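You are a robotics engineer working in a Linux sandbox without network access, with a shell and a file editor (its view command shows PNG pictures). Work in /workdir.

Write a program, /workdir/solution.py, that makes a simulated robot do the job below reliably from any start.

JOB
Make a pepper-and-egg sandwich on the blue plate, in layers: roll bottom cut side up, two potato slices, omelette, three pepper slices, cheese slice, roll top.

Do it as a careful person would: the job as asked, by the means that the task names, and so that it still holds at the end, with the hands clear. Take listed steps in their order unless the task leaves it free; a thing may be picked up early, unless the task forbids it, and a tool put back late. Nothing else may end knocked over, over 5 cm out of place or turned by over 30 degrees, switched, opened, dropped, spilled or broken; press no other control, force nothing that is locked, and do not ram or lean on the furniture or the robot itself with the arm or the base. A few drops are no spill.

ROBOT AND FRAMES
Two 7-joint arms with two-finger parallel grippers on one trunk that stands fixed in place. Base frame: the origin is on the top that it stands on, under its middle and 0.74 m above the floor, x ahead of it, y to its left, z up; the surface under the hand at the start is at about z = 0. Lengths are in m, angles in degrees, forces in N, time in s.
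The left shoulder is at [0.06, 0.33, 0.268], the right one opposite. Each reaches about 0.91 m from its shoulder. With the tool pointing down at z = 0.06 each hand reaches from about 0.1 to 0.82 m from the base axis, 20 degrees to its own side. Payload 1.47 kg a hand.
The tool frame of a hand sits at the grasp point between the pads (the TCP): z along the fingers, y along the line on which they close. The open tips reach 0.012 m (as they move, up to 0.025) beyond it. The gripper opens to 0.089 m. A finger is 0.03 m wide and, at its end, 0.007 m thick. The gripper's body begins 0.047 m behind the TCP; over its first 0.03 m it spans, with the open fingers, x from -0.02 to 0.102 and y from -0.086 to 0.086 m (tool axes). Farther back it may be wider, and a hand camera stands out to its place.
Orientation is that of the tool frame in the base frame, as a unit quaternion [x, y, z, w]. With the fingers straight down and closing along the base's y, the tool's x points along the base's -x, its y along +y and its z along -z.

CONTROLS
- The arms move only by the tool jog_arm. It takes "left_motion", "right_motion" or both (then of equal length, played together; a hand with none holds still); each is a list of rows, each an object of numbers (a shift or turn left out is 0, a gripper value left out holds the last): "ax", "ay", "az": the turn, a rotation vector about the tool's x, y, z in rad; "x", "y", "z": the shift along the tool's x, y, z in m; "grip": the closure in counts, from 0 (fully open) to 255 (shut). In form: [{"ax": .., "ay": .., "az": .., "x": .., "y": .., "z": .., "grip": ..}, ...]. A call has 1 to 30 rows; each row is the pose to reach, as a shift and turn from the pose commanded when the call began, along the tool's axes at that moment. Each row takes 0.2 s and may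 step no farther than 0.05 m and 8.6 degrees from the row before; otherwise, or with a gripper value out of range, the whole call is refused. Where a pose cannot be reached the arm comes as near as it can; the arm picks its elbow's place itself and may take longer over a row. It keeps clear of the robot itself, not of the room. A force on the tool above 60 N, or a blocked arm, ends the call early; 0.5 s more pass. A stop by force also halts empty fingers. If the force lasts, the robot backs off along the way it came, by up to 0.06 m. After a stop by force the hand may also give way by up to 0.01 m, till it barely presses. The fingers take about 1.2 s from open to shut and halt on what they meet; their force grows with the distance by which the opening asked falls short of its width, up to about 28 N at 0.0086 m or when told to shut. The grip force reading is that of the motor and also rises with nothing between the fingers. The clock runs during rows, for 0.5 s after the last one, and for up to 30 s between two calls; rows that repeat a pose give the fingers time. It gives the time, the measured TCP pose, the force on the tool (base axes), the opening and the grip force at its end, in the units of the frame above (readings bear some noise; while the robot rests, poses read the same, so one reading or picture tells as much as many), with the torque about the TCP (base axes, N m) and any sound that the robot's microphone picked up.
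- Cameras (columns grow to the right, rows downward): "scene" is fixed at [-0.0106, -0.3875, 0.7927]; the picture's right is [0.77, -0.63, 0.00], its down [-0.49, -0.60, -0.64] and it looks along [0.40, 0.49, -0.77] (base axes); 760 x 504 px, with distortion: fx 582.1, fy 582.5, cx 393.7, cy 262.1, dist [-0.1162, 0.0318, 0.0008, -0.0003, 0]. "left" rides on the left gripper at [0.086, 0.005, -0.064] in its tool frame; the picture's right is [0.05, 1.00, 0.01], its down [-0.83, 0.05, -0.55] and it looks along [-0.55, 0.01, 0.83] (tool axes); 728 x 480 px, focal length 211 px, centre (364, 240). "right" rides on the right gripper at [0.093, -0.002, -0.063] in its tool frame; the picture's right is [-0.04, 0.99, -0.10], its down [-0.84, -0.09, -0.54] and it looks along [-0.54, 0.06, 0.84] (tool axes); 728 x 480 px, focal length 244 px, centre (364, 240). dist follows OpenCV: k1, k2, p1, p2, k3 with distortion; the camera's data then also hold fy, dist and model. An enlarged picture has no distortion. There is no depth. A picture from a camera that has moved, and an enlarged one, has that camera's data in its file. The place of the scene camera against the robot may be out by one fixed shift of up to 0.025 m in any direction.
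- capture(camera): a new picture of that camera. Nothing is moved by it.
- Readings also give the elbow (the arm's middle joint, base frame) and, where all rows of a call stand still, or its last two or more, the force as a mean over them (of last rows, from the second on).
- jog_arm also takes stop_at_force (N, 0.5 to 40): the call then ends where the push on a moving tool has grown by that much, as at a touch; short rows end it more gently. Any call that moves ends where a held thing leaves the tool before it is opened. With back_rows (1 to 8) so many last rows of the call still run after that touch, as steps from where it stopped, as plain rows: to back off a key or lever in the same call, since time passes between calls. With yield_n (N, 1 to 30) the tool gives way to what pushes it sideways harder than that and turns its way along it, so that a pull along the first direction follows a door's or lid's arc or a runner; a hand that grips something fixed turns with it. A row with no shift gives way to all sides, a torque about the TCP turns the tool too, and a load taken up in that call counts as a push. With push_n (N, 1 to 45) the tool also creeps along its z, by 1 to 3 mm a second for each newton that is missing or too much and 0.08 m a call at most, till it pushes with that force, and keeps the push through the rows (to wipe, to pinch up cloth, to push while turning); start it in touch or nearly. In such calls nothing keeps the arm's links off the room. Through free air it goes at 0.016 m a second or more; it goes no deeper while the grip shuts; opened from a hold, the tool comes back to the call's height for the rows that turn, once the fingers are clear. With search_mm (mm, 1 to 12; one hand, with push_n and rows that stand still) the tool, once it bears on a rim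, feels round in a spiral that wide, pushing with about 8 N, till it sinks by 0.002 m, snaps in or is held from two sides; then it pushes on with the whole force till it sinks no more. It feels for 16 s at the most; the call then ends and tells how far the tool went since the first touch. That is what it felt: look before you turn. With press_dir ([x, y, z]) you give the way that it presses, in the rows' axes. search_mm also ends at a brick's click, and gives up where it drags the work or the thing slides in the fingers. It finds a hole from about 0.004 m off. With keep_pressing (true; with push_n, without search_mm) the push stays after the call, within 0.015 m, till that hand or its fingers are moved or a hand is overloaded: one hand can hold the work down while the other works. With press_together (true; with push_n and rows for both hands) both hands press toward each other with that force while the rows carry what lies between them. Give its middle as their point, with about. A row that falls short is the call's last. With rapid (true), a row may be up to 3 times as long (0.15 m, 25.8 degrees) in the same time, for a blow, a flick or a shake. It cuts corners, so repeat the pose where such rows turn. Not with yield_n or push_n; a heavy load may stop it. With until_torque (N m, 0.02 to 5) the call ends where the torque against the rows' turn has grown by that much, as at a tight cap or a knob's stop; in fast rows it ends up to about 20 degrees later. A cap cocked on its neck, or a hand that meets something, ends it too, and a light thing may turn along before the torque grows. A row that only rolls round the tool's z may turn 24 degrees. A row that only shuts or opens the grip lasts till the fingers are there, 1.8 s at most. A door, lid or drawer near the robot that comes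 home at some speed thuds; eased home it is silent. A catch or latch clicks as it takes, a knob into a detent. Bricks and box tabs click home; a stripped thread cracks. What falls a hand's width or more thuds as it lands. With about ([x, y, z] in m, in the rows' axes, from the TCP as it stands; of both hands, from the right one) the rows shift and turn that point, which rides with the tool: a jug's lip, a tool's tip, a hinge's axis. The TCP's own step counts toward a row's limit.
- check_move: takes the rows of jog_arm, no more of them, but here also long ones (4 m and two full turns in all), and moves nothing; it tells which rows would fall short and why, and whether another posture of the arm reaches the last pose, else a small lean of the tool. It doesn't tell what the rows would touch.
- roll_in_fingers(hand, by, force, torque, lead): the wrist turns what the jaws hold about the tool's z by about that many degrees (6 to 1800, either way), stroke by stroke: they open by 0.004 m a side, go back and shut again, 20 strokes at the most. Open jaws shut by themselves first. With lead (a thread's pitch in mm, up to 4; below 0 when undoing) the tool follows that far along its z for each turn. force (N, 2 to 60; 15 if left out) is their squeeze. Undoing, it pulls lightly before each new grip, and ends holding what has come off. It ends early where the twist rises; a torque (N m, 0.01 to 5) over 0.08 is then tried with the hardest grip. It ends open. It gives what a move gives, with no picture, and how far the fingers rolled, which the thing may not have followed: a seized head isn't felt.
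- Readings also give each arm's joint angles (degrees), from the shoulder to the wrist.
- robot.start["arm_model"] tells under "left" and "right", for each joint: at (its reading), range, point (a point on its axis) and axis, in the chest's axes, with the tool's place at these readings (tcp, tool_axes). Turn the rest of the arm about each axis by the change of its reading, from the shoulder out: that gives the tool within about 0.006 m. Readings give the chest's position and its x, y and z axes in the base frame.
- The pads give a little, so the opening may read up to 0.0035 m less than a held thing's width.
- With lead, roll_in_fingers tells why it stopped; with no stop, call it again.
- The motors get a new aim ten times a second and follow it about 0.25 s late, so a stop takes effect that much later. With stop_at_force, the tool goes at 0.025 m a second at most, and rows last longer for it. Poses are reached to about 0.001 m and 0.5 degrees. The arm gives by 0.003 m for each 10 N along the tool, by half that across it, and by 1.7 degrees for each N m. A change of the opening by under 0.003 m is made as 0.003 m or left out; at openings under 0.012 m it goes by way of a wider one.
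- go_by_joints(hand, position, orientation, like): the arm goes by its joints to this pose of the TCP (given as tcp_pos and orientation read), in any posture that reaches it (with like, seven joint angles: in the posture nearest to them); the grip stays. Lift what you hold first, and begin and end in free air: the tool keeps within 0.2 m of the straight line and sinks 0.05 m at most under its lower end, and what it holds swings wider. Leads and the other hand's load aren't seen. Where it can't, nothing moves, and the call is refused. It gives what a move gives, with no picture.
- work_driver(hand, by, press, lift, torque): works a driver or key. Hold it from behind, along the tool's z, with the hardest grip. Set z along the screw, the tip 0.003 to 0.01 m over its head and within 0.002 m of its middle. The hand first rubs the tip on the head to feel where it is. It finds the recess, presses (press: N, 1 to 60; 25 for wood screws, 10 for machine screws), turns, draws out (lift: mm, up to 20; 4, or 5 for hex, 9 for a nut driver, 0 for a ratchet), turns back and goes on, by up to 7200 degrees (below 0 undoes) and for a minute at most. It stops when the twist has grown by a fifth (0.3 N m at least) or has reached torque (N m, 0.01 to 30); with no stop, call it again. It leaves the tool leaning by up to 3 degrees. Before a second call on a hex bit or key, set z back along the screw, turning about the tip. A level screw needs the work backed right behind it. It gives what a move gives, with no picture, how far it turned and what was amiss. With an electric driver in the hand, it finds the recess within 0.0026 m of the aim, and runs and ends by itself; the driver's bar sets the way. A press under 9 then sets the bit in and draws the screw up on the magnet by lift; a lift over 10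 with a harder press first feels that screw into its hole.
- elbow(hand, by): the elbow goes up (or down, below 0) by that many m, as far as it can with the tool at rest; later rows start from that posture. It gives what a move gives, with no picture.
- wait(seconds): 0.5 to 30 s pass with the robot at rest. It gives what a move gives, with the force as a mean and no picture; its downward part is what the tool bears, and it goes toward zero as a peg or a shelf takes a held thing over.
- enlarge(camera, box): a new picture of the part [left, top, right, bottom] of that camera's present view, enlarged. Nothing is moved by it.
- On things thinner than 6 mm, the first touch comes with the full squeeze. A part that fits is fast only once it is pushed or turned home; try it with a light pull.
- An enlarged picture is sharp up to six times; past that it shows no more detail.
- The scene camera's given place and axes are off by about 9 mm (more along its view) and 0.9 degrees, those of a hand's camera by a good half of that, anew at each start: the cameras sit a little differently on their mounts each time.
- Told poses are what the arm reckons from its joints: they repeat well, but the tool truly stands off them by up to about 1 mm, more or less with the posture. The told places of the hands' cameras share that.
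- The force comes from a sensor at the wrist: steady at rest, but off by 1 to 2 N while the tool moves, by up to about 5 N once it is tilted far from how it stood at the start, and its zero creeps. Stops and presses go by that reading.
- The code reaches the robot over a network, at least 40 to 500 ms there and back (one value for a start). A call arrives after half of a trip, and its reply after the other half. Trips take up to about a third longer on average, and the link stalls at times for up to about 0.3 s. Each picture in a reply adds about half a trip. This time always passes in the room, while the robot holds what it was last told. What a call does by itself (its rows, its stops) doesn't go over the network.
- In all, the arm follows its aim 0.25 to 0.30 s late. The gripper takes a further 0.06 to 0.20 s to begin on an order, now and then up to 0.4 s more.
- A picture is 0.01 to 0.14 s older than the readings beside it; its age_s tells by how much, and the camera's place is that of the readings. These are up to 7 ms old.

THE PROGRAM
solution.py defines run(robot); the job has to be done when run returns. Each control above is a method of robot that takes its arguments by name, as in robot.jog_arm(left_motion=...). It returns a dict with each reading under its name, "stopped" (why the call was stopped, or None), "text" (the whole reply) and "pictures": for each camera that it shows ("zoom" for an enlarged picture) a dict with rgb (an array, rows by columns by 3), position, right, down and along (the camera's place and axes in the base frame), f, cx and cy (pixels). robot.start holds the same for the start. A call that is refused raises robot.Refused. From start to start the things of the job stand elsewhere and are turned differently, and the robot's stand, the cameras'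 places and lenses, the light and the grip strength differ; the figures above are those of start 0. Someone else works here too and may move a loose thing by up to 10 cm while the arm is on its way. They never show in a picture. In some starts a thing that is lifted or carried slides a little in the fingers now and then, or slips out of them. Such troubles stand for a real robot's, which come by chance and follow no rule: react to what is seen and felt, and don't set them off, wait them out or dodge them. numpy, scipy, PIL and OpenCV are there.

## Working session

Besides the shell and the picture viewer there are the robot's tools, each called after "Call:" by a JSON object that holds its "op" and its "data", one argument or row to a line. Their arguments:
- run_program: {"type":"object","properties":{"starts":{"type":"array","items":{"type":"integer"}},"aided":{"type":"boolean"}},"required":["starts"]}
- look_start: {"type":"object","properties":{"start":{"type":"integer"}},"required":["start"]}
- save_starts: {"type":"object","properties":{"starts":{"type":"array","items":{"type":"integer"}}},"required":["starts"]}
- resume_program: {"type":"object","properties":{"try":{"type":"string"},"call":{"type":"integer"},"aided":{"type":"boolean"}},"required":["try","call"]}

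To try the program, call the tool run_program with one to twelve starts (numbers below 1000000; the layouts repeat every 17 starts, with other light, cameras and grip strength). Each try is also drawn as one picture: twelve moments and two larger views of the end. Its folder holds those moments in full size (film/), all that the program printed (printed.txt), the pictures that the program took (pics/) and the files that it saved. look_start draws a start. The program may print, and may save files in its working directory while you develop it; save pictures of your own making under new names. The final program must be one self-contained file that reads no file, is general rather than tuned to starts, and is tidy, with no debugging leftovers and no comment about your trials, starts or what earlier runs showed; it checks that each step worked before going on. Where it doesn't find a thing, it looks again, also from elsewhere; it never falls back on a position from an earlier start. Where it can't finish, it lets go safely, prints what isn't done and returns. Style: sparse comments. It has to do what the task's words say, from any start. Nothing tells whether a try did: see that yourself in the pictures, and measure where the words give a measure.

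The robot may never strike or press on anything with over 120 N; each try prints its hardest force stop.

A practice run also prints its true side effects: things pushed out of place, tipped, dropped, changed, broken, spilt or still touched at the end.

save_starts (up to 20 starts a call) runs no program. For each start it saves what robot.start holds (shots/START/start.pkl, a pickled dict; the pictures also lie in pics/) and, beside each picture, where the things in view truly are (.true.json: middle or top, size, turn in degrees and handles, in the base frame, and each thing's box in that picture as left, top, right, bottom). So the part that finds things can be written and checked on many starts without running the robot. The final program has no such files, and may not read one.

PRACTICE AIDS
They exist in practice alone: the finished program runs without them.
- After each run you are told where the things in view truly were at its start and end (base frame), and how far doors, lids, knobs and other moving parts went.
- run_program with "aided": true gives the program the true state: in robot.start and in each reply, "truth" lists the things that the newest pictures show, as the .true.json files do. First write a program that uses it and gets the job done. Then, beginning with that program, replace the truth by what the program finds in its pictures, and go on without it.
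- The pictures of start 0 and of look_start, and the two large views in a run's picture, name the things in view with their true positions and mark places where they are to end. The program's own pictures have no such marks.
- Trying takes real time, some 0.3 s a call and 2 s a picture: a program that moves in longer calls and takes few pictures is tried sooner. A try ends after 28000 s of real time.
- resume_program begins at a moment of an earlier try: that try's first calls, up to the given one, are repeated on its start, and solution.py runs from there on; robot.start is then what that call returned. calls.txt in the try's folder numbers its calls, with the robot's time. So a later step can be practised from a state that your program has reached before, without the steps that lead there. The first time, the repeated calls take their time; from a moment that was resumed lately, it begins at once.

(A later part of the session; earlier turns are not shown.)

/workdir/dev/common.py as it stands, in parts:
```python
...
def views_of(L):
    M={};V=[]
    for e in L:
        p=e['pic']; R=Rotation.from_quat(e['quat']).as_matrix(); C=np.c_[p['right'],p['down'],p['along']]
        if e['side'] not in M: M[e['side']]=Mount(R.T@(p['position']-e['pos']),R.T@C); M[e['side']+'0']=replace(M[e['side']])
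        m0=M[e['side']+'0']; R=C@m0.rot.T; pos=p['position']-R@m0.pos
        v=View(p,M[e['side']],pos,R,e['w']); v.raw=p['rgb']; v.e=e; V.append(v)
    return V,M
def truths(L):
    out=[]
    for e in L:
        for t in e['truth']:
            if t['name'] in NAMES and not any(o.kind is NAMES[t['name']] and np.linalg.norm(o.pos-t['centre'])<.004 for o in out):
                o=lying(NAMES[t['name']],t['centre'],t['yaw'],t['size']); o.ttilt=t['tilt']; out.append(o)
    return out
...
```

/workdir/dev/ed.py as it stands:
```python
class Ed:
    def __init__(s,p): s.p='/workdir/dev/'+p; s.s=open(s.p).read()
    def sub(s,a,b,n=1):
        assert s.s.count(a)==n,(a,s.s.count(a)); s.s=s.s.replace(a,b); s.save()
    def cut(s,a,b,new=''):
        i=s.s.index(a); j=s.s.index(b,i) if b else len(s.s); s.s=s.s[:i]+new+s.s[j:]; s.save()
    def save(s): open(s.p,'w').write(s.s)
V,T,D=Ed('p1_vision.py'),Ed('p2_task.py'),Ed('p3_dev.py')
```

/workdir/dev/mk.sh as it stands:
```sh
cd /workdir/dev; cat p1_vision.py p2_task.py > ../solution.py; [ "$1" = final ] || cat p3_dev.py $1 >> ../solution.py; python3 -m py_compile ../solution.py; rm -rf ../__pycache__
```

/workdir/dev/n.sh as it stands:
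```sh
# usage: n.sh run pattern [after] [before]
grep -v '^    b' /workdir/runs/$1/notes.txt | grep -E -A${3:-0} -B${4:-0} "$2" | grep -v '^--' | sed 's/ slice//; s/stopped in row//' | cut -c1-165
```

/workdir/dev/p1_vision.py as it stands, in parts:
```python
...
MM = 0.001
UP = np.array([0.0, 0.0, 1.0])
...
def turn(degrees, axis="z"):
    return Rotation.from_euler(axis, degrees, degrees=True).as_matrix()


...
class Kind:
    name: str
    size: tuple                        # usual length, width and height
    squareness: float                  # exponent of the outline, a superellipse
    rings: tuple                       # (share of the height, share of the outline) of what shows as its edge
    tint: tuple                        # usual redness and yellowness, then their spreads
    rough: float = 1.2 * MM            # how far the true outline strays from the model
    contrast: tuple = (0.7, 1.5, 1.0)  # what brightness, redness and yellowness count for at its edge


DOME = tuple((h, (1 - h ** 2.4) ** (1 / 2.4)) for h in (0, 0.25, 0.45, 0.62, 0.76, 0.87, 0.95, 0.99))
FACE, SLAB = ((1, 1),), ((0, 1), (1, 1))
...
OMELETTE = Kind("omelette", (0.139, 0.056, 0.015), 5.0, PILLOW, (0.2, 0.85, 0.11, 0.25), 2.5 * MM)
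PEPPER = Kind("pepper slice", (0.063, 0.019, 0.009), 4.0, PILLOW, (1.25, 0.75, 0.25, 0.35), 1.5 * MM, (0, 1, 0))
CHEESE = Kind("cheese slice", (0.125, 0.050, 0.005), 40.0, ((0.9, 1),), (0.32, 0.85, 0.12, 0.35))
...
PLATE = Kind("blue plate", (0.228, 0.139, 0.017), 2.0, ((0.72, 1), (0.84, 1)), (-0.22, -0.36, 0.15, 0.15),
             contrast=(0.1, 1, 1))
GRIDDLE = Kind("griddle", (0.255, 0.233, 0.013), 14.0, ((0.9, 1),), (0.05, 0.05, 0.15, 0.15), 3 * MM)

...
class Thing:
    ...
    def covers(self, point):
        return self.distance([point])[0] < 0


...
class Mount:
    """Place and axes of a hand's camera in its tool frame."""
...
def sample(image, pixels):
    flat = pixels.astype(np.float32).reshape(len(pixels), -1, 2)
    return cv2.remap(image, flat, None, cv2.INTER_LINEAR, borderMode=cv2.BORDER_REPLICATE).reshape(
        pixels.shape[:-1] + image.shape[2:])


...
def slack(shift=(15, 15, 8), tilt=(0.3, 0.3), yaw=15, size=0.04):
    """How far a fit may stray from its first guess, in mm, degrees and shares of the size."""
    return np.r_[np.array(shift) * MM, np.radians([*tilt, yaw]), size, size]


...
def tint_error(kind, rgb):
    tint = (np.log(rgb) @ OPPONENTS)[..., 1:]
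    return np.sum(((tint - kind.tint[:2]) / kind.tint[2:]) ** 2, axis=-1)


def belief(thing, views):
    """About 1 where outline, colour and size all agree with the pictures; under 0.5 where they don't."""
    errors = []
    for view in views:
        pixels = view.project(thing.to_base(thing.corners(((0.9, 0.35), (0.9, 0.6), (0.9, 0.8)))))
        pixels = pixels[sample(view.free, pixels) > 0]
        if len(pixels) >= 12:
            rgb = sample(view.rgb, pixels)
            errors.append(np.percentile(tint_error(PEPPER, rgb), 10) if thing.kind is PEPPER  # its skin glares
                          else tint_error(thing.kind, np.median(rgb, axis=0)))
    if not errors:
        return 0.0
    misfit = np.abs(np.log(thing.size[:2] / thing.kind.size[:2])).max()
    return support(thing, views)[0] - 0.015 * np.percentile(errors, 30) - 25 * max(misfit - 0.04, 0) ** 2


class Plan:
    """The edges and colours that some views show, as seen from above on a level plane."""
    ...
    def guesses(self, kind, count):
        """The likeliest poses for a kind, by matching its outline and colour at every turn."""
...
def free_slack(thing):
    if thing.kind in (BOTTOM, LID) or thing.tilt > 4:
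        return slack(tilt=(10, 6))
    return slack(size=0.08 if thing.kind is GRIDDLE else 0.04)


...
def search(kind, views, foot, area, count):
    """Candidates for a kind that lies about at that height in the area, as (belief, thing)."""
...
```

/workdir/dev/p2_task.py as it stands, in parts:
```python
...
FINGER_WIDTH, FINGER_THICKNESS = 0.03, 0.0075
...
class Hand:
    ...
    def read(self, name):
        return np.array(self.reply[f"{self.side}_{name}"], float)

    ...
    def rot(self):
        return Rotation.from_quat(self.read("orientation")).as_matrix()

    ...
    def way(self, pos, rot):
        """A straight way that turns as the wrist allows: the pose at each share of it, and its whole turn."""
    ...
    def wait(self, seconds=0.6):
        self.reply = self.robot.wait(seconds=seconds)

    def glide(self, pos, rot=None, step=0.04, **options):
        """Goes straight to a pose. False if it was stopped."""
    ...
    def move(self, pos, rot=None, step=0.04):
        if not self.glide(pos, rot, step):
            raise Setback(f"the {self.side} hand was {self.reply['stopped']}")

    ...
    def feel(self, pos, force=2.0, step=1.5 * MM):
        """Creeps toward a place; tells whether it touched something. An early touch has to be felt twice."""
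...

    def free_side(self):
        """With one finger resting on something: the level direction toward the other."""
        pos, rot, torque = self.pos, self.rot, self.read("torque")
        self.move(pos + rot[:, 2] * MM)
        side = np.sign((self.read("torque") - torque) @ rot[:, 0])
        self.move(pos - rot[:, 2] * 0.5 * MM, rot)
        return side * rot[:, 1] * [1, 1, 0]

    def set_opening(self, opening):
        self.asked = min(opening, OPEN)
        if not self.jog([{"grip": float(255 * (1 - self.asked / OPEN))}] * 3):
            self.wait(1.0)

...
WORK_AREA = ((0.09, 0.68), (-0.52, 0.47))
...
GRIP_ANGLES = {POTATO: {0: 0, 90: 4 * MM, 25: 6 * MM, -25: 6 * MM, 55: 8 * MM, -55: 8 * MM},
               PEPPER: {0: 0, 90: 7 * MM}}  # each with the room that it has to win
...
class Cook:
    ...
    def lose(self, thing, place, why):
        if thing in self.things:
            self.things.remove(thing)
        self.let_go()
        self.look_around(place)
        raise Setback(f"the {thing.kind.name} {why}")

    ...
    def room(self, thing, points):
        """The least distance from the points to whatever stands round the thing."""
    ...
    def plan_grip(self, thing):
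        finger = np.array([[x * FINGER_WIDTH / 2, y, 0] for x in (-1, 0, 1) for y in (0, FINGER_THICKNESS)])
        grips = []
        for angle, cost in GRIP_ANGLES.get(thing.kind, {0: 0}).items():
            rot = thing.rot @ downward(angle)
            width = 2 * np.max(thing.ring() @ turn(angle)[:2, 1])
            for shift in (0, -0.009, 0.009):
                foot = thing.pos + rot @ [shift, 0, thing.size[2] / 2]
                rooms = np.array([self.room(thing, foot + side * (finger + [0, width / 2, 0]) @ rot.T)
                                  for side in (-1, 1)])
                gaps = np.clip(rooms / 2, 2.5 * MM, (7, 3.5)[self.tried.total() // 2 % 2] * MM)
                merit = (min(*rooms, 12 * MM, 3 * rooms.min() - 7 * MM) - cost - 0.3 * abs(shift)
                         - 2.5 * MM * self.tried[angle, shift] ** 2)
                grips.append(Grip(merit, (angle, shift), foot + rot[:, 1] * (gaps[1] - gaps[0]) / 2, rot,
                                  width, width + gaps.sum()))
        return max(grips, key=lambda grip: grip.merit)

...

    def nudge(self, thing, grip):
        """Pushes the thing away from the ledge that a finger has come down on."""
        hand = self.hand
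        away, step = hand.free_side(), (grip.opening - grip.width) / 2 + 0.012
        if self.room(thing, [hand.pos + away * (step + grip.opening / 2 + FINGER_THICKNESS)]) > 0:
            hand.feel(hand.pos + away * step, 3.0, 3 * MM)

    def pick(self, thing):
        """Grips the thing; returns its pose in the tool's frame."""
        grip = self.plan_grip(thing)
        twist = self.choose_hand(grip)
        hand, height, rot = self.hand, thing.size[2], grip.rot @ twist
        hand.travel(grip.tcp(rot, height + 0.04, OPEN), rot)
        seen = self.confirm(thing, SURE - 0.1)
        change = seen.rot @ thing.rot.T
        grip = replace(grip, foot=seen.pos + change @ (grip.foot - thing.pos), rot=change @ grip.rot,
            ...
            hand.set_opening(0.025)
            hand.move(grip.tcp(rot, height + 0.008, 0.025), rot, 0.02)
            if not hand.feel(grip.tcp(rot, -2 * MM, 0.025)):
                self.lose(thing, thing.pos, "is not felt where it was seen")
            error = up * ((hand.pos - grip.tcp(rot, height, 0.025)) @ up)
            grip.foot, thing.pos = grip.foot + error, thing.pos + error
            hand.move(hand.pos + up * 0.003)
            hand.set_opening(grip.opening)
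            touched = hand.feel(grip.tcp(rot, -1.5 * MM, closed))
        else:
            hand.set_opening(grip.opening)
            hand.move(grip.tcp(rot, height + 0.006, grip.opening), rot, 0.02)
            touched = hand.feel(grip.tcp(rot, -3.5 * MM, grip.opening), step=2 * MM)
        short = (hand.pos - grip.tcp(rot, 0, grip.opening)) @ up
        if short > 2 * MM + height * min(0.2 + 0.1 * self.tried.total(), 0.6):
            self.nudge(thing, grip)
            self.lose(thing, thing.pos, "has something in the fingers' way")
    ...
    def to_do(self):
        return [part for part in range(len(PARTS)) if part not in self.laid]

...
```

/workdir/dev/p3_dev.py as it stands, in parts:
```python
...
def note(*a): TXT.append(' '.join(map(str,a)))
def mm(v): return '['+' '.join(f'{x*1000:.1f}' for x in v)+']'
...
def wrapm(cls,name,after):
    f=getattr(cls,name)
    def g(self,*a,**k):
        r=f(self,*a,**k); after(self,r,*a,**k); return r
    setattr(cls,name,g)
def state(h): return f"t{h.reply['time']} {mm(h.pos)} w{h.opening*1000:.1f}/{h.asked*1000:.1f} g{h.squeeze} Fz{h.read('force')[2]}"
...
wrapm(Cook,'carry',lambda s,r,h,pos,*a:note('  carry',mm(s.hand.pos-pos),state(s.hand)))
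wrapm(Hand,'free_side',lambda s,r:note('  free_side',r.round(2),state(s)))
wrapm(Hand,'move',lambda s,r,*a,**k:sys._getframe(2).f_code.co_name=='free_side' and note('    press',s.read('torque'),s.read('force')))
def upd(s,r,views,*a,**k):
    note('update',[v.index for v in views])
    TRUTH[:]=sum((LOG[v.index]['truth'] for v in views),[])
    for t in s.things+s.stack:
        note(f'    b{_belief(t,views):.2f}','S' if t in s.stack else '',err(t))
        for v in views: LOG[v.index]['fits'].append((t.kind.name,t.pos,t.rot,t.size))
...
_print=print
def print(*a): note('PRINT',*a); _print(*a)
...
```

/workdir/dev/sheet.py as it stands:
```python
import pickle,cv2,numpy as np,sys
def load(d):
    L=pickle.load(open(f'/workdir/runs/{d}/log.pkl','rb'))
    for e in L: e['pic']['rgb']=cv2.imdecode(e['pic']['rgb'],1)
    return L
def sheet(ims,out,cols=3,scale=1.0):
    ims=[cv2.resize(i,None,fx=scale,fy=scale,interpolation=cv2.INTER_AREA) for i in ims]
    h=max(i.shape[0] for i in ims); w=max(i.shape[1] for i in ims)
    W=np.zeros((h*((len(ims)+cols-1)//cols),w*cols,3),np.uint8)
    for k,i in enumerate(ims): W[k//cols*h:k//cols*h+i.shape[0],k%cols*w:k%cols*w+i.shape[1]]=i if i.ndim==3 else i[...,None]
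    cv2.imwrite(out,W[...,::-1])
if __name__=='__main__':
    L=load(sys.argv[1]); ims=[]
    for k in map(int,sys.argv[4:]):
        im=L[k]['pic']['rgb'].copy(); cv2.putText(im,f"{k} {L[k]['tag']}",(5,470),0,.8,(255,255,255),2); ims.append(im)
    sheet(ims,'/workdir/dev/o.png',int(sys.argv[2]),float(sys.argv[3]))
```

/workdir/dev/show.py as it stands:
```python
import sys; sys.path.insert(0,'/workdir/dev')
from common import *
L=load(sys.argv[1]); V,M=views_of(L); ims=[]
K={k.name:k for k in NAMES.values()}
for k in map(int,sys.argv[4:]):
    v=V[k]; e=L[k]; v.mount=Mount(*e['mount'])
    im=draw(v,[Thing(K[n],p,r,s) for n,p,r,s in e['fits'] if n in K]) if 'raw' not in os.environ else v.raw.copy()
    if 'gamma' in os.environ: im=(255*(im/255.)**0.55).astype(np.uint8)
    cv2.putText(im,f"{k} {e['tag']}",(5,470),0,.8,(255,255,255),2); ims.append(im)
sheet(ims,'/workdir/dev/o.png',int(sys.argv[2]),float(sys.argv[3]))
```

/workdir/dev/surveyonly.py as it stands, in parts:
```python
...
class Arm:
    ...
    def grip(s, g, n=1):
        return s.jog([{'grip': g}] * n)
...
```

```bash
cd /workdir; sed -i 's/touched = hand.feel(grip.tcp(rot, -1.5 \* MM, closed))/touched = hand.feel(grip.tcp(rot, 0, closed))/' dev/p2_task.py; for r in 30 19 24; do echo "-- $r"; bash dev/n.sh 024_start$r 'free_side' 6 5 | grep -v -E 'update|PRINT' | cut -c1-128; done; bash dev/n.sh 024_start30 'confirm.*cheese' 3 | cut -c1-128
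```

```text
-- 30
GRIP left (0, 0) merit 12.0 gaps 14.0 lean -0
  #8 confirm b0.94 v1.0 d[1.1 -0.3 0.1] roll bottom [517.5 211.9 7.3] y107 t1 s[161.0 58.8] ERR [0.5 0.9 -0.7] y-0 t1
  feel True left [-0.3 -0.6 16.7] t107.5 [517.1 211.3 30.1] w73.3/72.6 g0.2 Fz0.7
    press [0.03 0.07 0.  ] [-0.3 -0.1  2.4]
    press [0.01 0.07 0.  ] [-0.2  0.1  2.5]
  free_side [0.96 0.29 0.  ] t109.8 [517.3 211.3 30.1] w73.3/72.6 g0.6 Fz2.5
  feel False left [-0.1 0.5 -0.4] t111.9 [535.3 217.4 29.7] w72.7/72.6 g0.3 Fz-0.1
GRIP left (0, 0) merit 9.5 gaps 14.0 lean -0
  #12 confirm b0.95 v1.0 d[0.3 -0.4 -0.0] roll bottom [529.1 214.5 8.1] y107 t0 s[159.8 58.5] ERR [0.1 -0.5 0.1] y0 t0
  feel True left [0.2 -0.6 3.7] t142.1 [529.3 213.9 17.9] w72.7/72.6 g0.3 Fz0.5
-- 19
GRIP left (0, 0) merit 12.0 gaps 14.0 lean -0
  #8 confirm b0.90 v1.0 d[0.7 0.0 0.0] roll bottom [470.6 -16.4 6.9] y92 t1 s[160.6 58.8] ERR [-0.4 0.6 -1.1] y0 t1
  feel True left [0.3 0.1 17.2] t109.5 [470.8 -16.3 30.0] w73.1/72.9 g0.4 Fz1.1
    press [ 0.01  0.1  -0.03] [0.  0.4 2.6]
    press [ 0.02  0.09 -0.02] [0.1 0.2 2.9]
  free_side [1.   0.03 0.  ] t111.8 [471.0 -16.4 29.9] w73.1/72.9 g0.7 Fz2.9
  feel False left [-0.7 -0.0 -0.5] t114.0 [489.3 -15.8 29.4] w72.8/72.9 g0.4 Fz-0.1
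GRIP left (0, 0) merit 9.5 gaps 14.0 lean -0
  #12 confirm b0.92 v1.0 d[-0.2 -0.2 -0.1] roll bottom [482.3 -16.8 7.8] y92 t0 s[159.2 58.3] ERR [0.3 0.2 -0.2] y0 t0
  feel True left [0.6 -0.1 4.2] t147.3 [482.9 -17.0 18.1] w72.8/72.6 g0.2 Fz0.3
-- 24
GRIP right (0, 0) merit 12.0 gaps 14.0 lean -0
  #20 confirm b0.80 v1.0 d[0.4 -0.5 -0.2] potato [433.8 -300.0 13.7] y59 t0 s[60.3 42.6] ERR [-0.2 0.0 -0.3] y-1 t0
  feel True left [-0.0 0.3 12.3] t202.1 [433.8 -299.6 38.7] w56.8/57.2 g0.1 Fz1.0
    press [-0.01  0.02 -0.01] [-0.4 -0.3  3.1]
    press [0.01 0.06 0.01] [ 0.4 -0.1  0.5]
  free_side [-0.86  0.51 -0.  ] t204.1 [433.4 -299.7 38.4] w56.8/57.2 g0.1 Fz0.5
  feel False left [-0.7 0.4 -0.2] t206.1 [416.3 -289.5 38.2] w56.8/57.2 g0.1 Fz0.7
GRIP right (0, 0) merit 9.5 gaps 14.0 lean -0
  #24 confirm b0.82 v1.0 d[-0.1 -0.3 -0.1] potato [423.4 -292.3 14.3] y58 t0 s[60.0 42.4] ERR [0.4 0.7 0.3] y-1 t0
  feel True left [0.4 0.1 2.9] t234.4 [423.8 -292.2 29.9] w56.8/56.8 g0.0 Fz1.4
GRIP right (0, 0) merit 12.0 gaps 14.0 lean -0
  #40 confirm b0.93 v1.0 d[0.5 -0.6 -0.1] pepper [450.6 -208.0 13.0] y99 t0 s[64.7 19.7] ERR [-0.4 -0.0 -0.0] y0 t0
  feel True left [0.3 -0.1 12.5] t399.1 [450.9 -208.1 42.2] w34.0/33.8 g0.0 Fz1.4
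    press [-0.04 -0.01  0.  ] [-0.5  0.1  3.3]
    press [-0.03 -0.01  0.01] [-0.5  0.1  3.2]
  free_side [-0.99 -0.16 -0.  ] t401.1 [450.9 -208.2 42.2] w34.0/33.8 g0.1 Fz3.2
  feel False left [-0.2 0.5 -0.3] t403.1 [431.9 -210.8 41.9] w34.0/33.8 g0.1 Fz0.2
GRIP right (0, 0) merit 9.5 gaps 14.0 lean -0
  #44 confirm b0.91 v1.0 d[0.8 0.1 -0.0] pepper [450.0 -207.5 14.0] y99 t0 s[64.4 19.1] ERR [-1.0 1.5 1.0] y0 t0
  feel True left [0.5 -0.5 11.5] t431.5 [450.5 -208.0 42.3] w33.7/33.0 g0.1 Fz2.2
    press [0.03 0.05 0.02] [-0.3 -0.4  3. ]
    press [0.04 0.04 0.  ] [-0.2 -0.4  3. ]
  free_side [0.99 0.16 0.  ] t433.5 [450.5 -208.0 42.3] w33.3/33.0 g0.0 Fz3.0
  feel False left [-0.2 0.1 -0.2] t436.4 [469.0 -204.8 42.1] w33.7/33.0 g0.1 Fz0.6
GRIP right (0, -0.009) merit 9.3 gaps 7.0 lean -0
  #48 confirm b0.91 v1.0 d[0.6 -0.3 -0.0] pepper [450.5 -207.4 13.7] y99 t0 s[64.6 19.2] ERR [-0.5 0.6 0.7] y0 t0
  feel True left [-0.1 0.2 11.4] t465.1 [448.9 -198.4 42.3] w26.4/26.1 g0.1 Fz1.7
    press [-0.07  0.04 -0.01] [-0.6  0.1  3.4]
    press [-0.08  0.01 -0.01] [-0.7 -0.2  3.1]
  free_side [-0.99 -0.16 -0.  ] t467.1 [449.4 -198.5 42.3] w26.4/26.1 g0.0 Fz3.1
  feel False left [-0.2 0.4 -0.2] t468.9 [433.9 -200.6 42.1] w26.4/26.1 g0.5 Fz2.7
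GRIP right (0, 0.009) merit 9.3 gaps 7.0 lean -0
  #52 confirm b0.92 v1.0 d[0.7 -0.3 -0.0] pepper [445.2 -207.9 13.9] y99 t0 s[64.5 19.1] ERR [0.2 1.1 0.9] y0 t0
  feel True left [0.2 0.2 3.9] t497.3 [446.8 -216.6 35.0] w25.7/26.0 g0.1 Fz2.2
  #40 confirm b0.88 v1.0 d[-1.6 0.5 -0.0] cheese [252.8 195.2 36.3] y2 t0 s[125.8 49.0] ERR [-1.2 -0.8 -0.7] y-0 t0
  feel True left [-0.2 0.3 7.0] t425.8 [252.7 195.5 64.0] w25.2/25.0 g0.3 Fz0.8
  feel False left [-0.2 -0.1 -0.3] t431.2 [252.7 195.1 55.2] w62.8/62.9 g0.0 Fz0.0
  #41 confirm b0.86 v1.0 d[-0.3 0.4 -0.0] cheese [252.5 195.6 36.3] y2 t0 s[126.1 48.9] ERR [-1.5 -0.4 -0.7] y-0 t0
    close t433.3 [252.7 195.3 56.4] w50.0/45.7 g9.8 Fz2.8
    close t434.6 [252.7 195.2 56.3] w50.0/47.9 g5.7 Fz3.4
  pinch 45.7 True t434.6 [252.7 195.2 56.3] w50.0/47.9 g5.7 Fz3.4 right [  55   30   16  107  -12   44 -105]
```

```bash
cd /workdir; for d in runs/023* runs/024*; do echo -n "${d#runs/} "; sed -n '1,14p' $d/notes.txt | grep griddle | cut -c1-120 || true; echo; done | grep -v '^$'; gamma=1 python3 dev/show.py 024_start24 2 0.9 0 1 2 3
```

```text
023_start18     b0.73  griddle [316.1 -267.4 13.7] y-0 t0 s[256.2 236.5] ERR [10.1 -1.4 -2.3] y90 t0
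023_start19     b0.75  griddle [298.8 -292.9 16.5] y-1 t0 s[266.4 234.8] ERR [8.8 0.1 -1.5] y-90 t0
023_start21     b0.70  griddle [363.4 -275.6 6.5] y4 t0 s[250.3 237.4] ERR [0.4 8.4 -2.5] y1 t0
023_start22     b0.75  griddle [327.0 -308.4 4.1] y-2 t0 s[269.9 223.9] ERR [12.0 -0.4 -3.9] y-90 t0
023_start24     b0.56  griddle [358.0 -255.2 8.1] y0 t0 s[233.1 221.0] ERR [8.0 -0.2 -2.9] y-90 t0
023_start25     b0.65  griddle [368.4 -294.9 11.7] y7 t0 s[235.3 226.4] ERR [8.4 0.1 -0.3] y90 t0
023_start26     b0.71  griddle [372.1 -255.6 12.9] y174 t0 s[247.7 222.4] ERR [8.1 -0.6 -3.1] y-90 t0
023_start28     b0.77  griddle [312.8 -244.6 7.3] y177 t0 s[256.5 231.4] ERR [-9.2 0.4 -2.7] y-90 t0
023_start29     b0.67  griddle [319.2 -263.1 9.9] y-3 t0 s[270.3 242.1] ERR [28.2 -3.1 -2.1] y-90 t0
023_start30     b0.75  griddle [364.7 -261.9 16.9] y1 t0 s[258.3 222.8] ERR [8.7 -0.9 -2.1] y90 t0
023_start32     b0.67  griddle [405.8 -252.1 6.1] y11 t0 s[250.3 248.2] ERR [8.8 1.9 -2.9] y90 t0
023_start33     b0.81  griddle [344.0 -233.2 9.5] y174 t0 s[262.7 242.7] ERR [10.0 -0.2 -1.5] y90 t0
024_start19     b0.74  griddle [298.7 -293.5 16.1] y-1 t0 s[266.8 235.5] ERR [8.7 -0.5 -1.9] y-90 t0
024_start22     b0.75  griddle [327.0 -308.5 4.1] y-2 t1 s[270.1 224.2] ERR [12.0 -0.5 -3.9] y-90 t1
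024_start24 
024_start30     b0.75  griddle [364.8 -262.2 16.7] y1 t0 s[258.5 223.2] ERR [8.8 -1.2 -2.3] y90 t0
```

View /workdir/dev/o.png

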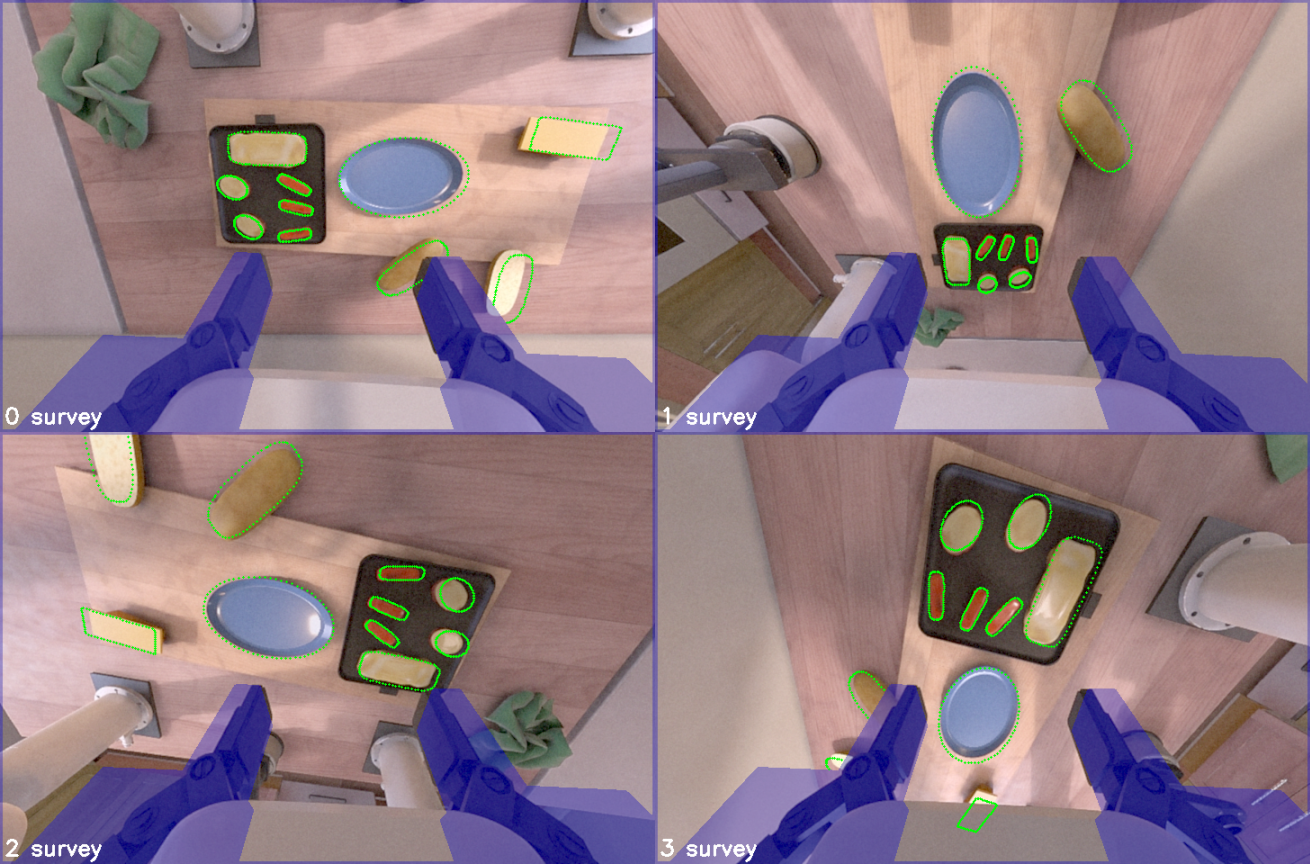

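```bash
cd /workdir/dev; python3 - <<'E'
from ed import *
V.sub('''count for at its edge
''','''count for at its edge
    vary: float = 0.04                 # by what share its size may differ
    bare: float = 50                   # the percentage of its face that is free of glare and of other things
''')
V.sub('''1.5 * MM, (0, 1, 0))''','''1.5 * MM, (0, 1, 0),
              bare=10)''')
V.sub('contrast=(0.1, 1, 1))','contrast=(0.1, 1, 1), bare=20)')
V.sub('''GRIDDLE = Kind("griddle", (0.255, 0.233, 0.013), 14.0, ((0.9, 1),), (0.05, 0.05, 0.15, 0.15), 3 * MM)''',
'''GRIDDLE = Kind("griddle", (0.252, 0.234, 0.013), 14.0, ((0.9, 1),), (0.05, 0.05, 0.15, 0.15), 3 * MM,
               vary=0.09, bare=20)''')
V.cut('            rgb = sample(view.rgb, pixels)\n            errors','    if not errors','''            errors.append(np.percentile(tint_error(thing.kind, sample(view.rgb, pixels)), thing.kind.bare))
''')
V.sub('max(misfit - 0.04, 0)','max(misfit - thing.kind.vary, 0)')
V.sub('slack(size=0.08 if thing.kind is GRIDDLE else 0.04)','slack(size=thing.kind.vary)')
E
cat > t7.py <<'E'
import sys; sys.path.insert(0,'/workdir/dev')
from common import *
for d in sys.argv[1:]:
    L=load(d); V,M=views_of(L)
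    last={e['side']:e['mount'] for e in L}
    for e,v in zip(L,V): v.mount=Mount(*last[e['side']])
    T=truths(L[:8]); board=[t for t in T if t.kind is PLATE][0].foot
    G=Plan(V[:8],board+0.012,WORK_AREA).guesses(GRIDDLE,5)
    for g,(sc,t) in zip(G,search(GRIDDLE,V[:8],board+0.002,WORK_AREA,5)):
        print(d[-2:],(g.pos*1000).round(),round(g.yaw),'->',round(sc,2),(t.pos*1000).round(),round(t.yaw),(t.size*1000).round())
E
python3 t7.py 024_start24 023_start25
```

```text
24 [ 358. -238.   11.] 90 -> 0.57 [ 358. -243.   12.] 90 [244. 231.  13.]
24 [ 358. -272.   11.] 90 -> 0.7 [ 358. -256.    9.] 90 [221. 234.  13.]
24 [330. -20.  11.] 90 -> 0.75 [ 358. -256.    9.] 0 [234. 221.  13.]
24 [380. -20.  11.] 90 -> 0.45 [331. -22.   5.] 88 [249. 242.  13.]
24 [ 282. -260.   11.] 0 -> 0.42 [383. -26.   5.] 89 [240. 229.  13.]
25 [ 378. -292.   12.] 5 -> 0.72 [ 368. -295.   12.] 7 [236. 227.  13.]
25 [ 336. -298.   12.] 10 -> 0.71 [ 368. -295.   12.] 97 [227. 236.  13.]
25 [350. -56.  12.] 100 -> 0.46 [349. -59.  10.] 98 [248. 240.  13.]
25 [ 302. -300.   12.] 5 -> 0.46 [ 294. -303.   13.] 5 [276. 225.  13.]
25 [ 448. -280.   12.] 10 -> 0.51 [ 449. -283.   13.] 9 [252. 225.  13.]
```

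```bash
cd /workdir/dev; python3 - <<'E'
from ed import *
T.cut('    def free_side','    def set_opening','''    def free_side(self):
        """With one finger resting on something: on which side of the tool's y the other one is."""
        torque = self.read("torque")
        self.move(self.pos + self.rot[:, 2] * MM)
        side = 1 if (self.read("torque") - torque) @ self.rot[:, 0] > 0 else -1
        self.move(self.pos - self.rot[:, 2] * MM)
        return side

''')
T.cut('    def nudge','    def pick','''    def nudge(self, thing, grip):
        """Pushes or drags the thing away from the ledge that a finger has come down on."""
        hand, across = self.hand, self.hand.rot[:, 1] * [1, 1, 0]
        rooms = {side: self.room(thing, [hand.pos + side * across * (grip.opening / 2 + FINGER_THICKNESS)])
                 for side in (-1, 1)}
        side = max(rooms, key=rooms.get) if min(rooms.values()) < 5 * MM else hand.free_side()
        clear = (grip.opening - grip.width) / 2 + FINGER_THICKNESS + 1.5 * MM
        if rooms[side] > clear + 0.01 or not self.plate.covers(thing.pos):
            hand.feel(hand.pos + side * across * clear + UP * 0.5 * MM, 3.0, 3 * MM)
            hand.feel(hand.pos - UP * 4 * MM)
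            hand.feel(hand.pos + side * across * 0.012 - UP * MM, 6.0, 3 * MM)

''')
D.cut("wrapm(Hand,'free_side'","def upd(","wrapm(Hand,'free_side',lambda s,r:note('  free_side',r,state(s)))\n")
E
cat > x3.py <<'E'

import time as _t
_rng=np.random.default_rng(int(_t.time()*1000)%100000)
_carry=Cook.carry
DROPS=Counter()
def carry(self,held,pos,rot,step):
    part=self.to_do()[0]
    if step==0.035 and DROPS[part]<1 and _rng.random()<0.3:
        DROPS[part]+=1; h=self.hand
        far=np.linalg.norm(pos-h.pos); share=1-_rng.random()*min(1,0.15/max(far,1e-3))
        h.glide(*h.way(pos,rot)[0](share),step)
        h.set_opening(max(h.opening,held.size[1])+0.004); note('DROP',held.kind.name,'rel plate',mm((h.pos-self.plate.pos)@self.plate.rot)); h.wait()
        self.lose(held,h.pos,'slipped')
    return _carry(self,held,pos,rot,step)
Cook.carry=carry
def print(*a): note('PRINT',*a); 'Trying' in a[0] or _print(*a)
E
cat > x4.py <<'E'

GRIP_ANGLES[PEPPER]={90:0,0:7*MM}
E
bash mk.sh "x4.py"
```

```text
(no output)
```

Call:
{"op": "run_program", "data": {
  "starts": [24,9,11],
  "aided": true
}}

```text
start 24: the program ran to its end; ended at 436 s after 253 calls; force stops 0; side effects: none; picture: runs/025_start24/film.png
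truly, at the start (base frame, m): roll bottom middle [0.554, 0.22, 0.008], turned -176.0 degrees; potato slice middle [0.357, -0.324, 0.014], turned 73.0 degrees; potato slice middle [0.434, -0.3, 0.014], turned 60.0 degrees; omelette middle [0.288, -0.255, 0.016], turned -92.0 degrees; roasted pepper slice middle [0.351, -0.206, 0.013], turned 64.0 degrees; roasted pepper slice middle [0.395, -0.206, 0.013], turned -102.0 degrees; roasted pepper slice middle [0.451, -0.208, 0.013], turned 99.0 degrees; cheese slice middle [0.275, 0.248, 0.031], turned 82.0 degrees; roll top middle [0.522, 0.026, 0.015], turned 135.0 degrees; blue oval plate middle [0.339, -0.008, 0.013], turned -89.0 degrees; black griddle middle [0.35, -0.255, 0.011], turned 90.0 degrees; beech cutting board middle [0.355, -0.023, -0.002], turned -92.0 degrees
truly, at the end (base frame, m): roll bottom middle [0.339, -0.009, 0.018], turned 91.0 degrees; potato slice middle [0.338, 0.027, 0.032], turned 91.0 degrees; potato slice middle [0.34, -0.044, 0.032], turned 92.0 degrees; omelette middle [0.339, -0.01, 0.045], turned -89.0 degrees; roasted pepper slice middle [0.338, 0.027, 0.057], turned 1.0 degrees; roasted pepper slice middle [0.339, -0.01, 0.057], turned -178.0 degrees; roasted pepper slice middle [0.34, -0.045, 0.057], turned -178.0 degrees; cheese slice middle [0.339, -0.01, 0.063], turned 91.0 degrees; roll top middle [0.34, -0.01, 0.079], turned 91.0 degrees; blue oval plate middle [0.339, -0.008, 0.013], turned -89.0 degrees; black griddle middle [0.35, -0.255, 0.011], turned 90.0 degrees; beech cutting board middle [0.355, -0.023, -0.002], turned -92.0 degrees; cheddar block middle [0.276, 0.246, 0.016], turned 73.0 degrees

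start 9: the program ran to its end; ended at 510 s after 252 calls; force stops 0; side effects: none; picture: runs/025_start9/film.png
truly, at the start (base frame, m): roll bottom middle [0.574, 0.147, 0.013], turned -176.0 degrees; potato slice middle [0.363, -0.298, 0.019], turned -179.0 degrees; potato slice middle [0.44, -0.31, 0.019], turned -26.0 degrees; omelette middle [0.298, -0.248, 0.021], turned -98.0 degrees; roasted pepper slice middle [0.367, -0.201, 0.018], turned -54.0 degrees; roasted pepper slice middle [0.414, -0.192, 0.018], turned -79.0 degrees; roasted pepper slice middle [0.46, -0.199, 0.018], turned 125.0 degrees; cheese slice middle [0.3, 0.225, 0.038], turned -174.0 degrees; roll top middle [0.55, 0.281, 0.022], turned -11.0 degrees; blue oval plate middle [0.357, -0.006, 0.018], turned -105.0 degrees; black griddle middle [0.364, -0.255, 0.016], turned 84.0 degrees; beech cutting board middle [0.376, -0.019, 0.004], turned -94.0 degrees; cheddar block middle [0.3, 0.231, 0.022], turned -173.0 degrees
truly, at the end (base frame, m): roll bottom middle [0.358, -0.006, 0.023], turned 76.0 degrees; potato slice middle [0.349, -0.041, 0.037], turned -104.0 degrees; potato slice middle [0.366, 0.03, 0.037], turned -102.0 degrees; omelette middle [0.358, -0.007, 0.05], turned -104.0 degrees; roasted pepper slice middle [0.356, -0.007, 0.062], turned -11.0 degrees; roasted pepper slice middle [0.347, -0.042, 0.062], turned -14.0 degrees; roasted pepper slice middle [0.366, 0.028, 0.062], turned 166.0 degrees; roll top middle [0.358, -0.006, 0.085], turned 75.0 degrees; blue oval plate middle [0.357, -0.006, 0.018], turned -105.0 degrees; black griddle middle [0.364, -0.255, 0.016], turned 84.0 degrees; beech cutting board middle [0.376, -0.019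, 0.004], turned -94.0 degrees; cheddar block middle [0.3, 0.231, 0.022], turned -173.0 degrees

start 11: the program ran to its end; ended at 511 s after 265 calls; force stops 0; side effects: none; picture: runs/025_start11/film.png
truly, at the start (base frame, m): roll bottom middle [0.514, 0.186, 0.008], turned -19.0 degrees; potato slice middle [0.312, -0.172, 0.013], turned 41.0 degrees; potato slice middle [0.231, -0.199, 0.013], turned -121.0 degrees; omelette middle [0.393, -0.241, 0.015], turned 96.0 degrees; roasted pepper slice middle [0.309, -0.312, 0.012], turned 49.0 degrees; roasted pepper slice middle [0.276, -0.278, 0.012], turned 83.0 degrees; roasted pepper slice middle [0.227, -0.278, 0.012], turned -55.0 degrees; cheese slice middle [0.254, 0.257, 0.032], turned 86.0 degrees; roll top middle [0.343, 0.247, 0.017], turned 90.0 degrees; blue oval plate middle [0.315, 0.039, 0.012], turned -79.0 degrees; black griddle middle [0.322, -0.245, 0.01], turned -93.0 degrees; beech cutting board middle [0.33, -0.004, -0.002], turned -92.0 degrees; cheddar block middle [0.253, 0.259, 0.017], turned 93.0 degrees
truly, at the end (base frame, m): roll bottom middle [0.315, 0.037, 0.017], turned -79.0 degrees; potato slice middle [0.322, 0.001, 0.031], turned 102.0 degrees; potato slice middle [0.309, 0.071, 0.031], turned 104.0 degrees; omelette middle [0.315, 0.037, 0.044], turned 101.0 degrees; roasted pepper slice middle [0.316, 0.036, 0.056], turned 11.0 degrees; roasted pepper slice middle [0.323, 0.0, 0.056], turned 11.0 degrees; roasted pepper slice middle [0.309, 0.074, 0.056], turned -169.0 degrees; cheese slice middle [0.314, 0.037, 0.063], turned 101.0 degrees; roll top middle [0.315, 0.037, 0.079], turned 101.0 degrees; blue oval plate middle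 [0.315, 0.039, 0.012], turned -79.0 degrees; black griddle middle [0.322, -0.245, 0.01], turned -93.0 degrees; beech cutting board middle [0.33, -0.004, -0.002], turned -92.0 degrees; cheddar block middle [0.253, 0.259, 0.017], turned 93.0 degrees
```

```bash
cd /workdir; for r in 24 9 11; do grep -A1 -E 'confirm.*pepper' runs/025_start$r/notes.txt | grep -B1 close | grep -v '^--' | paste - - | sed -E 's/.* (s\[[^]]*\]).* (w\S+ g\S+).*/\1 \2/' | tr '\n' ';'; python3 - <<E
import pickle,numpy as np
L=pickle.load(open('/workdir/runs/025_start$r/log.pkl','rb'))
print([(np.array(t['size'])*1000).round().tolist() for t in L[0]['truth'] if 'pepper slice' in t['name']])
E
done; python3 - <<'E'
import pickle,glob,numpy as np
for d in sorted(glob.glob('/workdir/runs/02[345]*')):
    L=pickle.load(open(d+'/log.pkl','rb'))
    b=[t for e in L for t in e['truth'] if t['name']=='cheddar block']
    print(d[-11:],((np.array(b[-1]['centre'])-b[0]['centre'])*1000).round(),b[-1]['yaw']-b[0]['yaw'],end=' | ')
E
```

```text
s[63.6 19.8] w62.0/59.8 g4.5;s[63.8 19.7] w62.7/60.1 g3.9;s[64.4 19.8] w62.7/61.2 g3.5;[[65.0, 20.0, 9.0], [65.0, 20.0, 9.0], [65.0, 20.0, 9.0]]
s[65.1 19.6] w63.1/61.8 g3.6;s[66.1 19.7] w18.7/15.8 g6.3;s[63.8 19.9] w18.4/16.0 g6.9;[[67.0, 20.0, 9.0], [67.0, 20.0, 9.0], [67.0, 20.0, 9.0]]
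s[62.3 19.6] w61.3/58.9 g7.0;s[63.6 19.1] w62.1/60.0 g4.2;s[62.9 19.1] w61.3/59.2 g6.4;[[64.0, 19.0, 9.0], [64.0, 19.0, 9.0], [64.0, 19.0, 9.0]]
023_start18 [0. 0. 0.] 0.0 | 023_start19 [0. 0. 0.] 0.0 | 023_start21 [0. 1. 0.] 0.0 | 023_start22 [0. 0. 0.] 0.0 | 023_start24 [0. 0. 0.] 0.0 | 023_start25 [0. 0. 0.] 0.0 | 023_start26 [0. 0. 0.] 0.0 | 023_start28 [0. 0. 0.] 0.0 | 023_start29 [0. 0. 0.] 0.0 | 023_start30 [0. 0. 0.] 0.0 | 023_start32 [0. 0. 0.] 0.0 | 023_start33 [0. 0. 0.] 0.0 | 024_start19 [0. 0. 0.] 0.0 | 024_start22 [0. 0. 0.] 0.0 | 024_start24 [0. 0. 0.] 0.0 | 024_start30 [ 0. -2.  0.] -1.0 | 025_start11 [0. 0. 0.] 0.0 | 025_start24 [0. 0. 0.] 0.0 | /025_start9 [0. 0. 0.] 0.0 | 
```

```bash
cd /workdir; grep -h -A4 -E '^GRIP \w+ \((90|-?25|-?55)' runs/02*/notes.txt | grep -E 'GRIP|close' | sed -E 's/merit.*//; s/.*close.* (w\S+ g\S+).*/\1/' | tr '\n' ' '
```

```text
GRIP right (90, -0.009)  w60.1/54.2 g15.8 GRIP right (90, 0)  GRIP right (-55, 0)  w59.6/56.5 g7.6 GRIP right (90, 0.009)  w64.0/59.6 g13.2 GRIP right (-55, 0)  w59.6/56.7 g6.6 GRIP right (90, -0.009)  w61.3/58.9 g7.0 GRIP left (90, 0)  w62.1/60.0 g4.2 GRIP left (90, 0.009)  w61.3/59.2 g6.4 GRIP right (90, 0)  w62.0/59.8 g4.5 GRIP right (90, 0)  w62.7/60.1 g3.9 GRIP right (90, -0.009)  w62.7/61.2 g3.5 GRIP right (90, -0.009)  w63.1/61.8 g3.6 
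```

```bash
cd /workdir/dev; python3 - <<'E'
from ed import *
T.sub('''@ turn(angle)[:2, 1])
''','''@ turn(angle)[:2, 1])
            if thing.kind is PEPPER and angle:
                width -= 1.1 * MM  # its ends taper
''')
E
bash mk.sh x3.py
```

```text
(no output)
```

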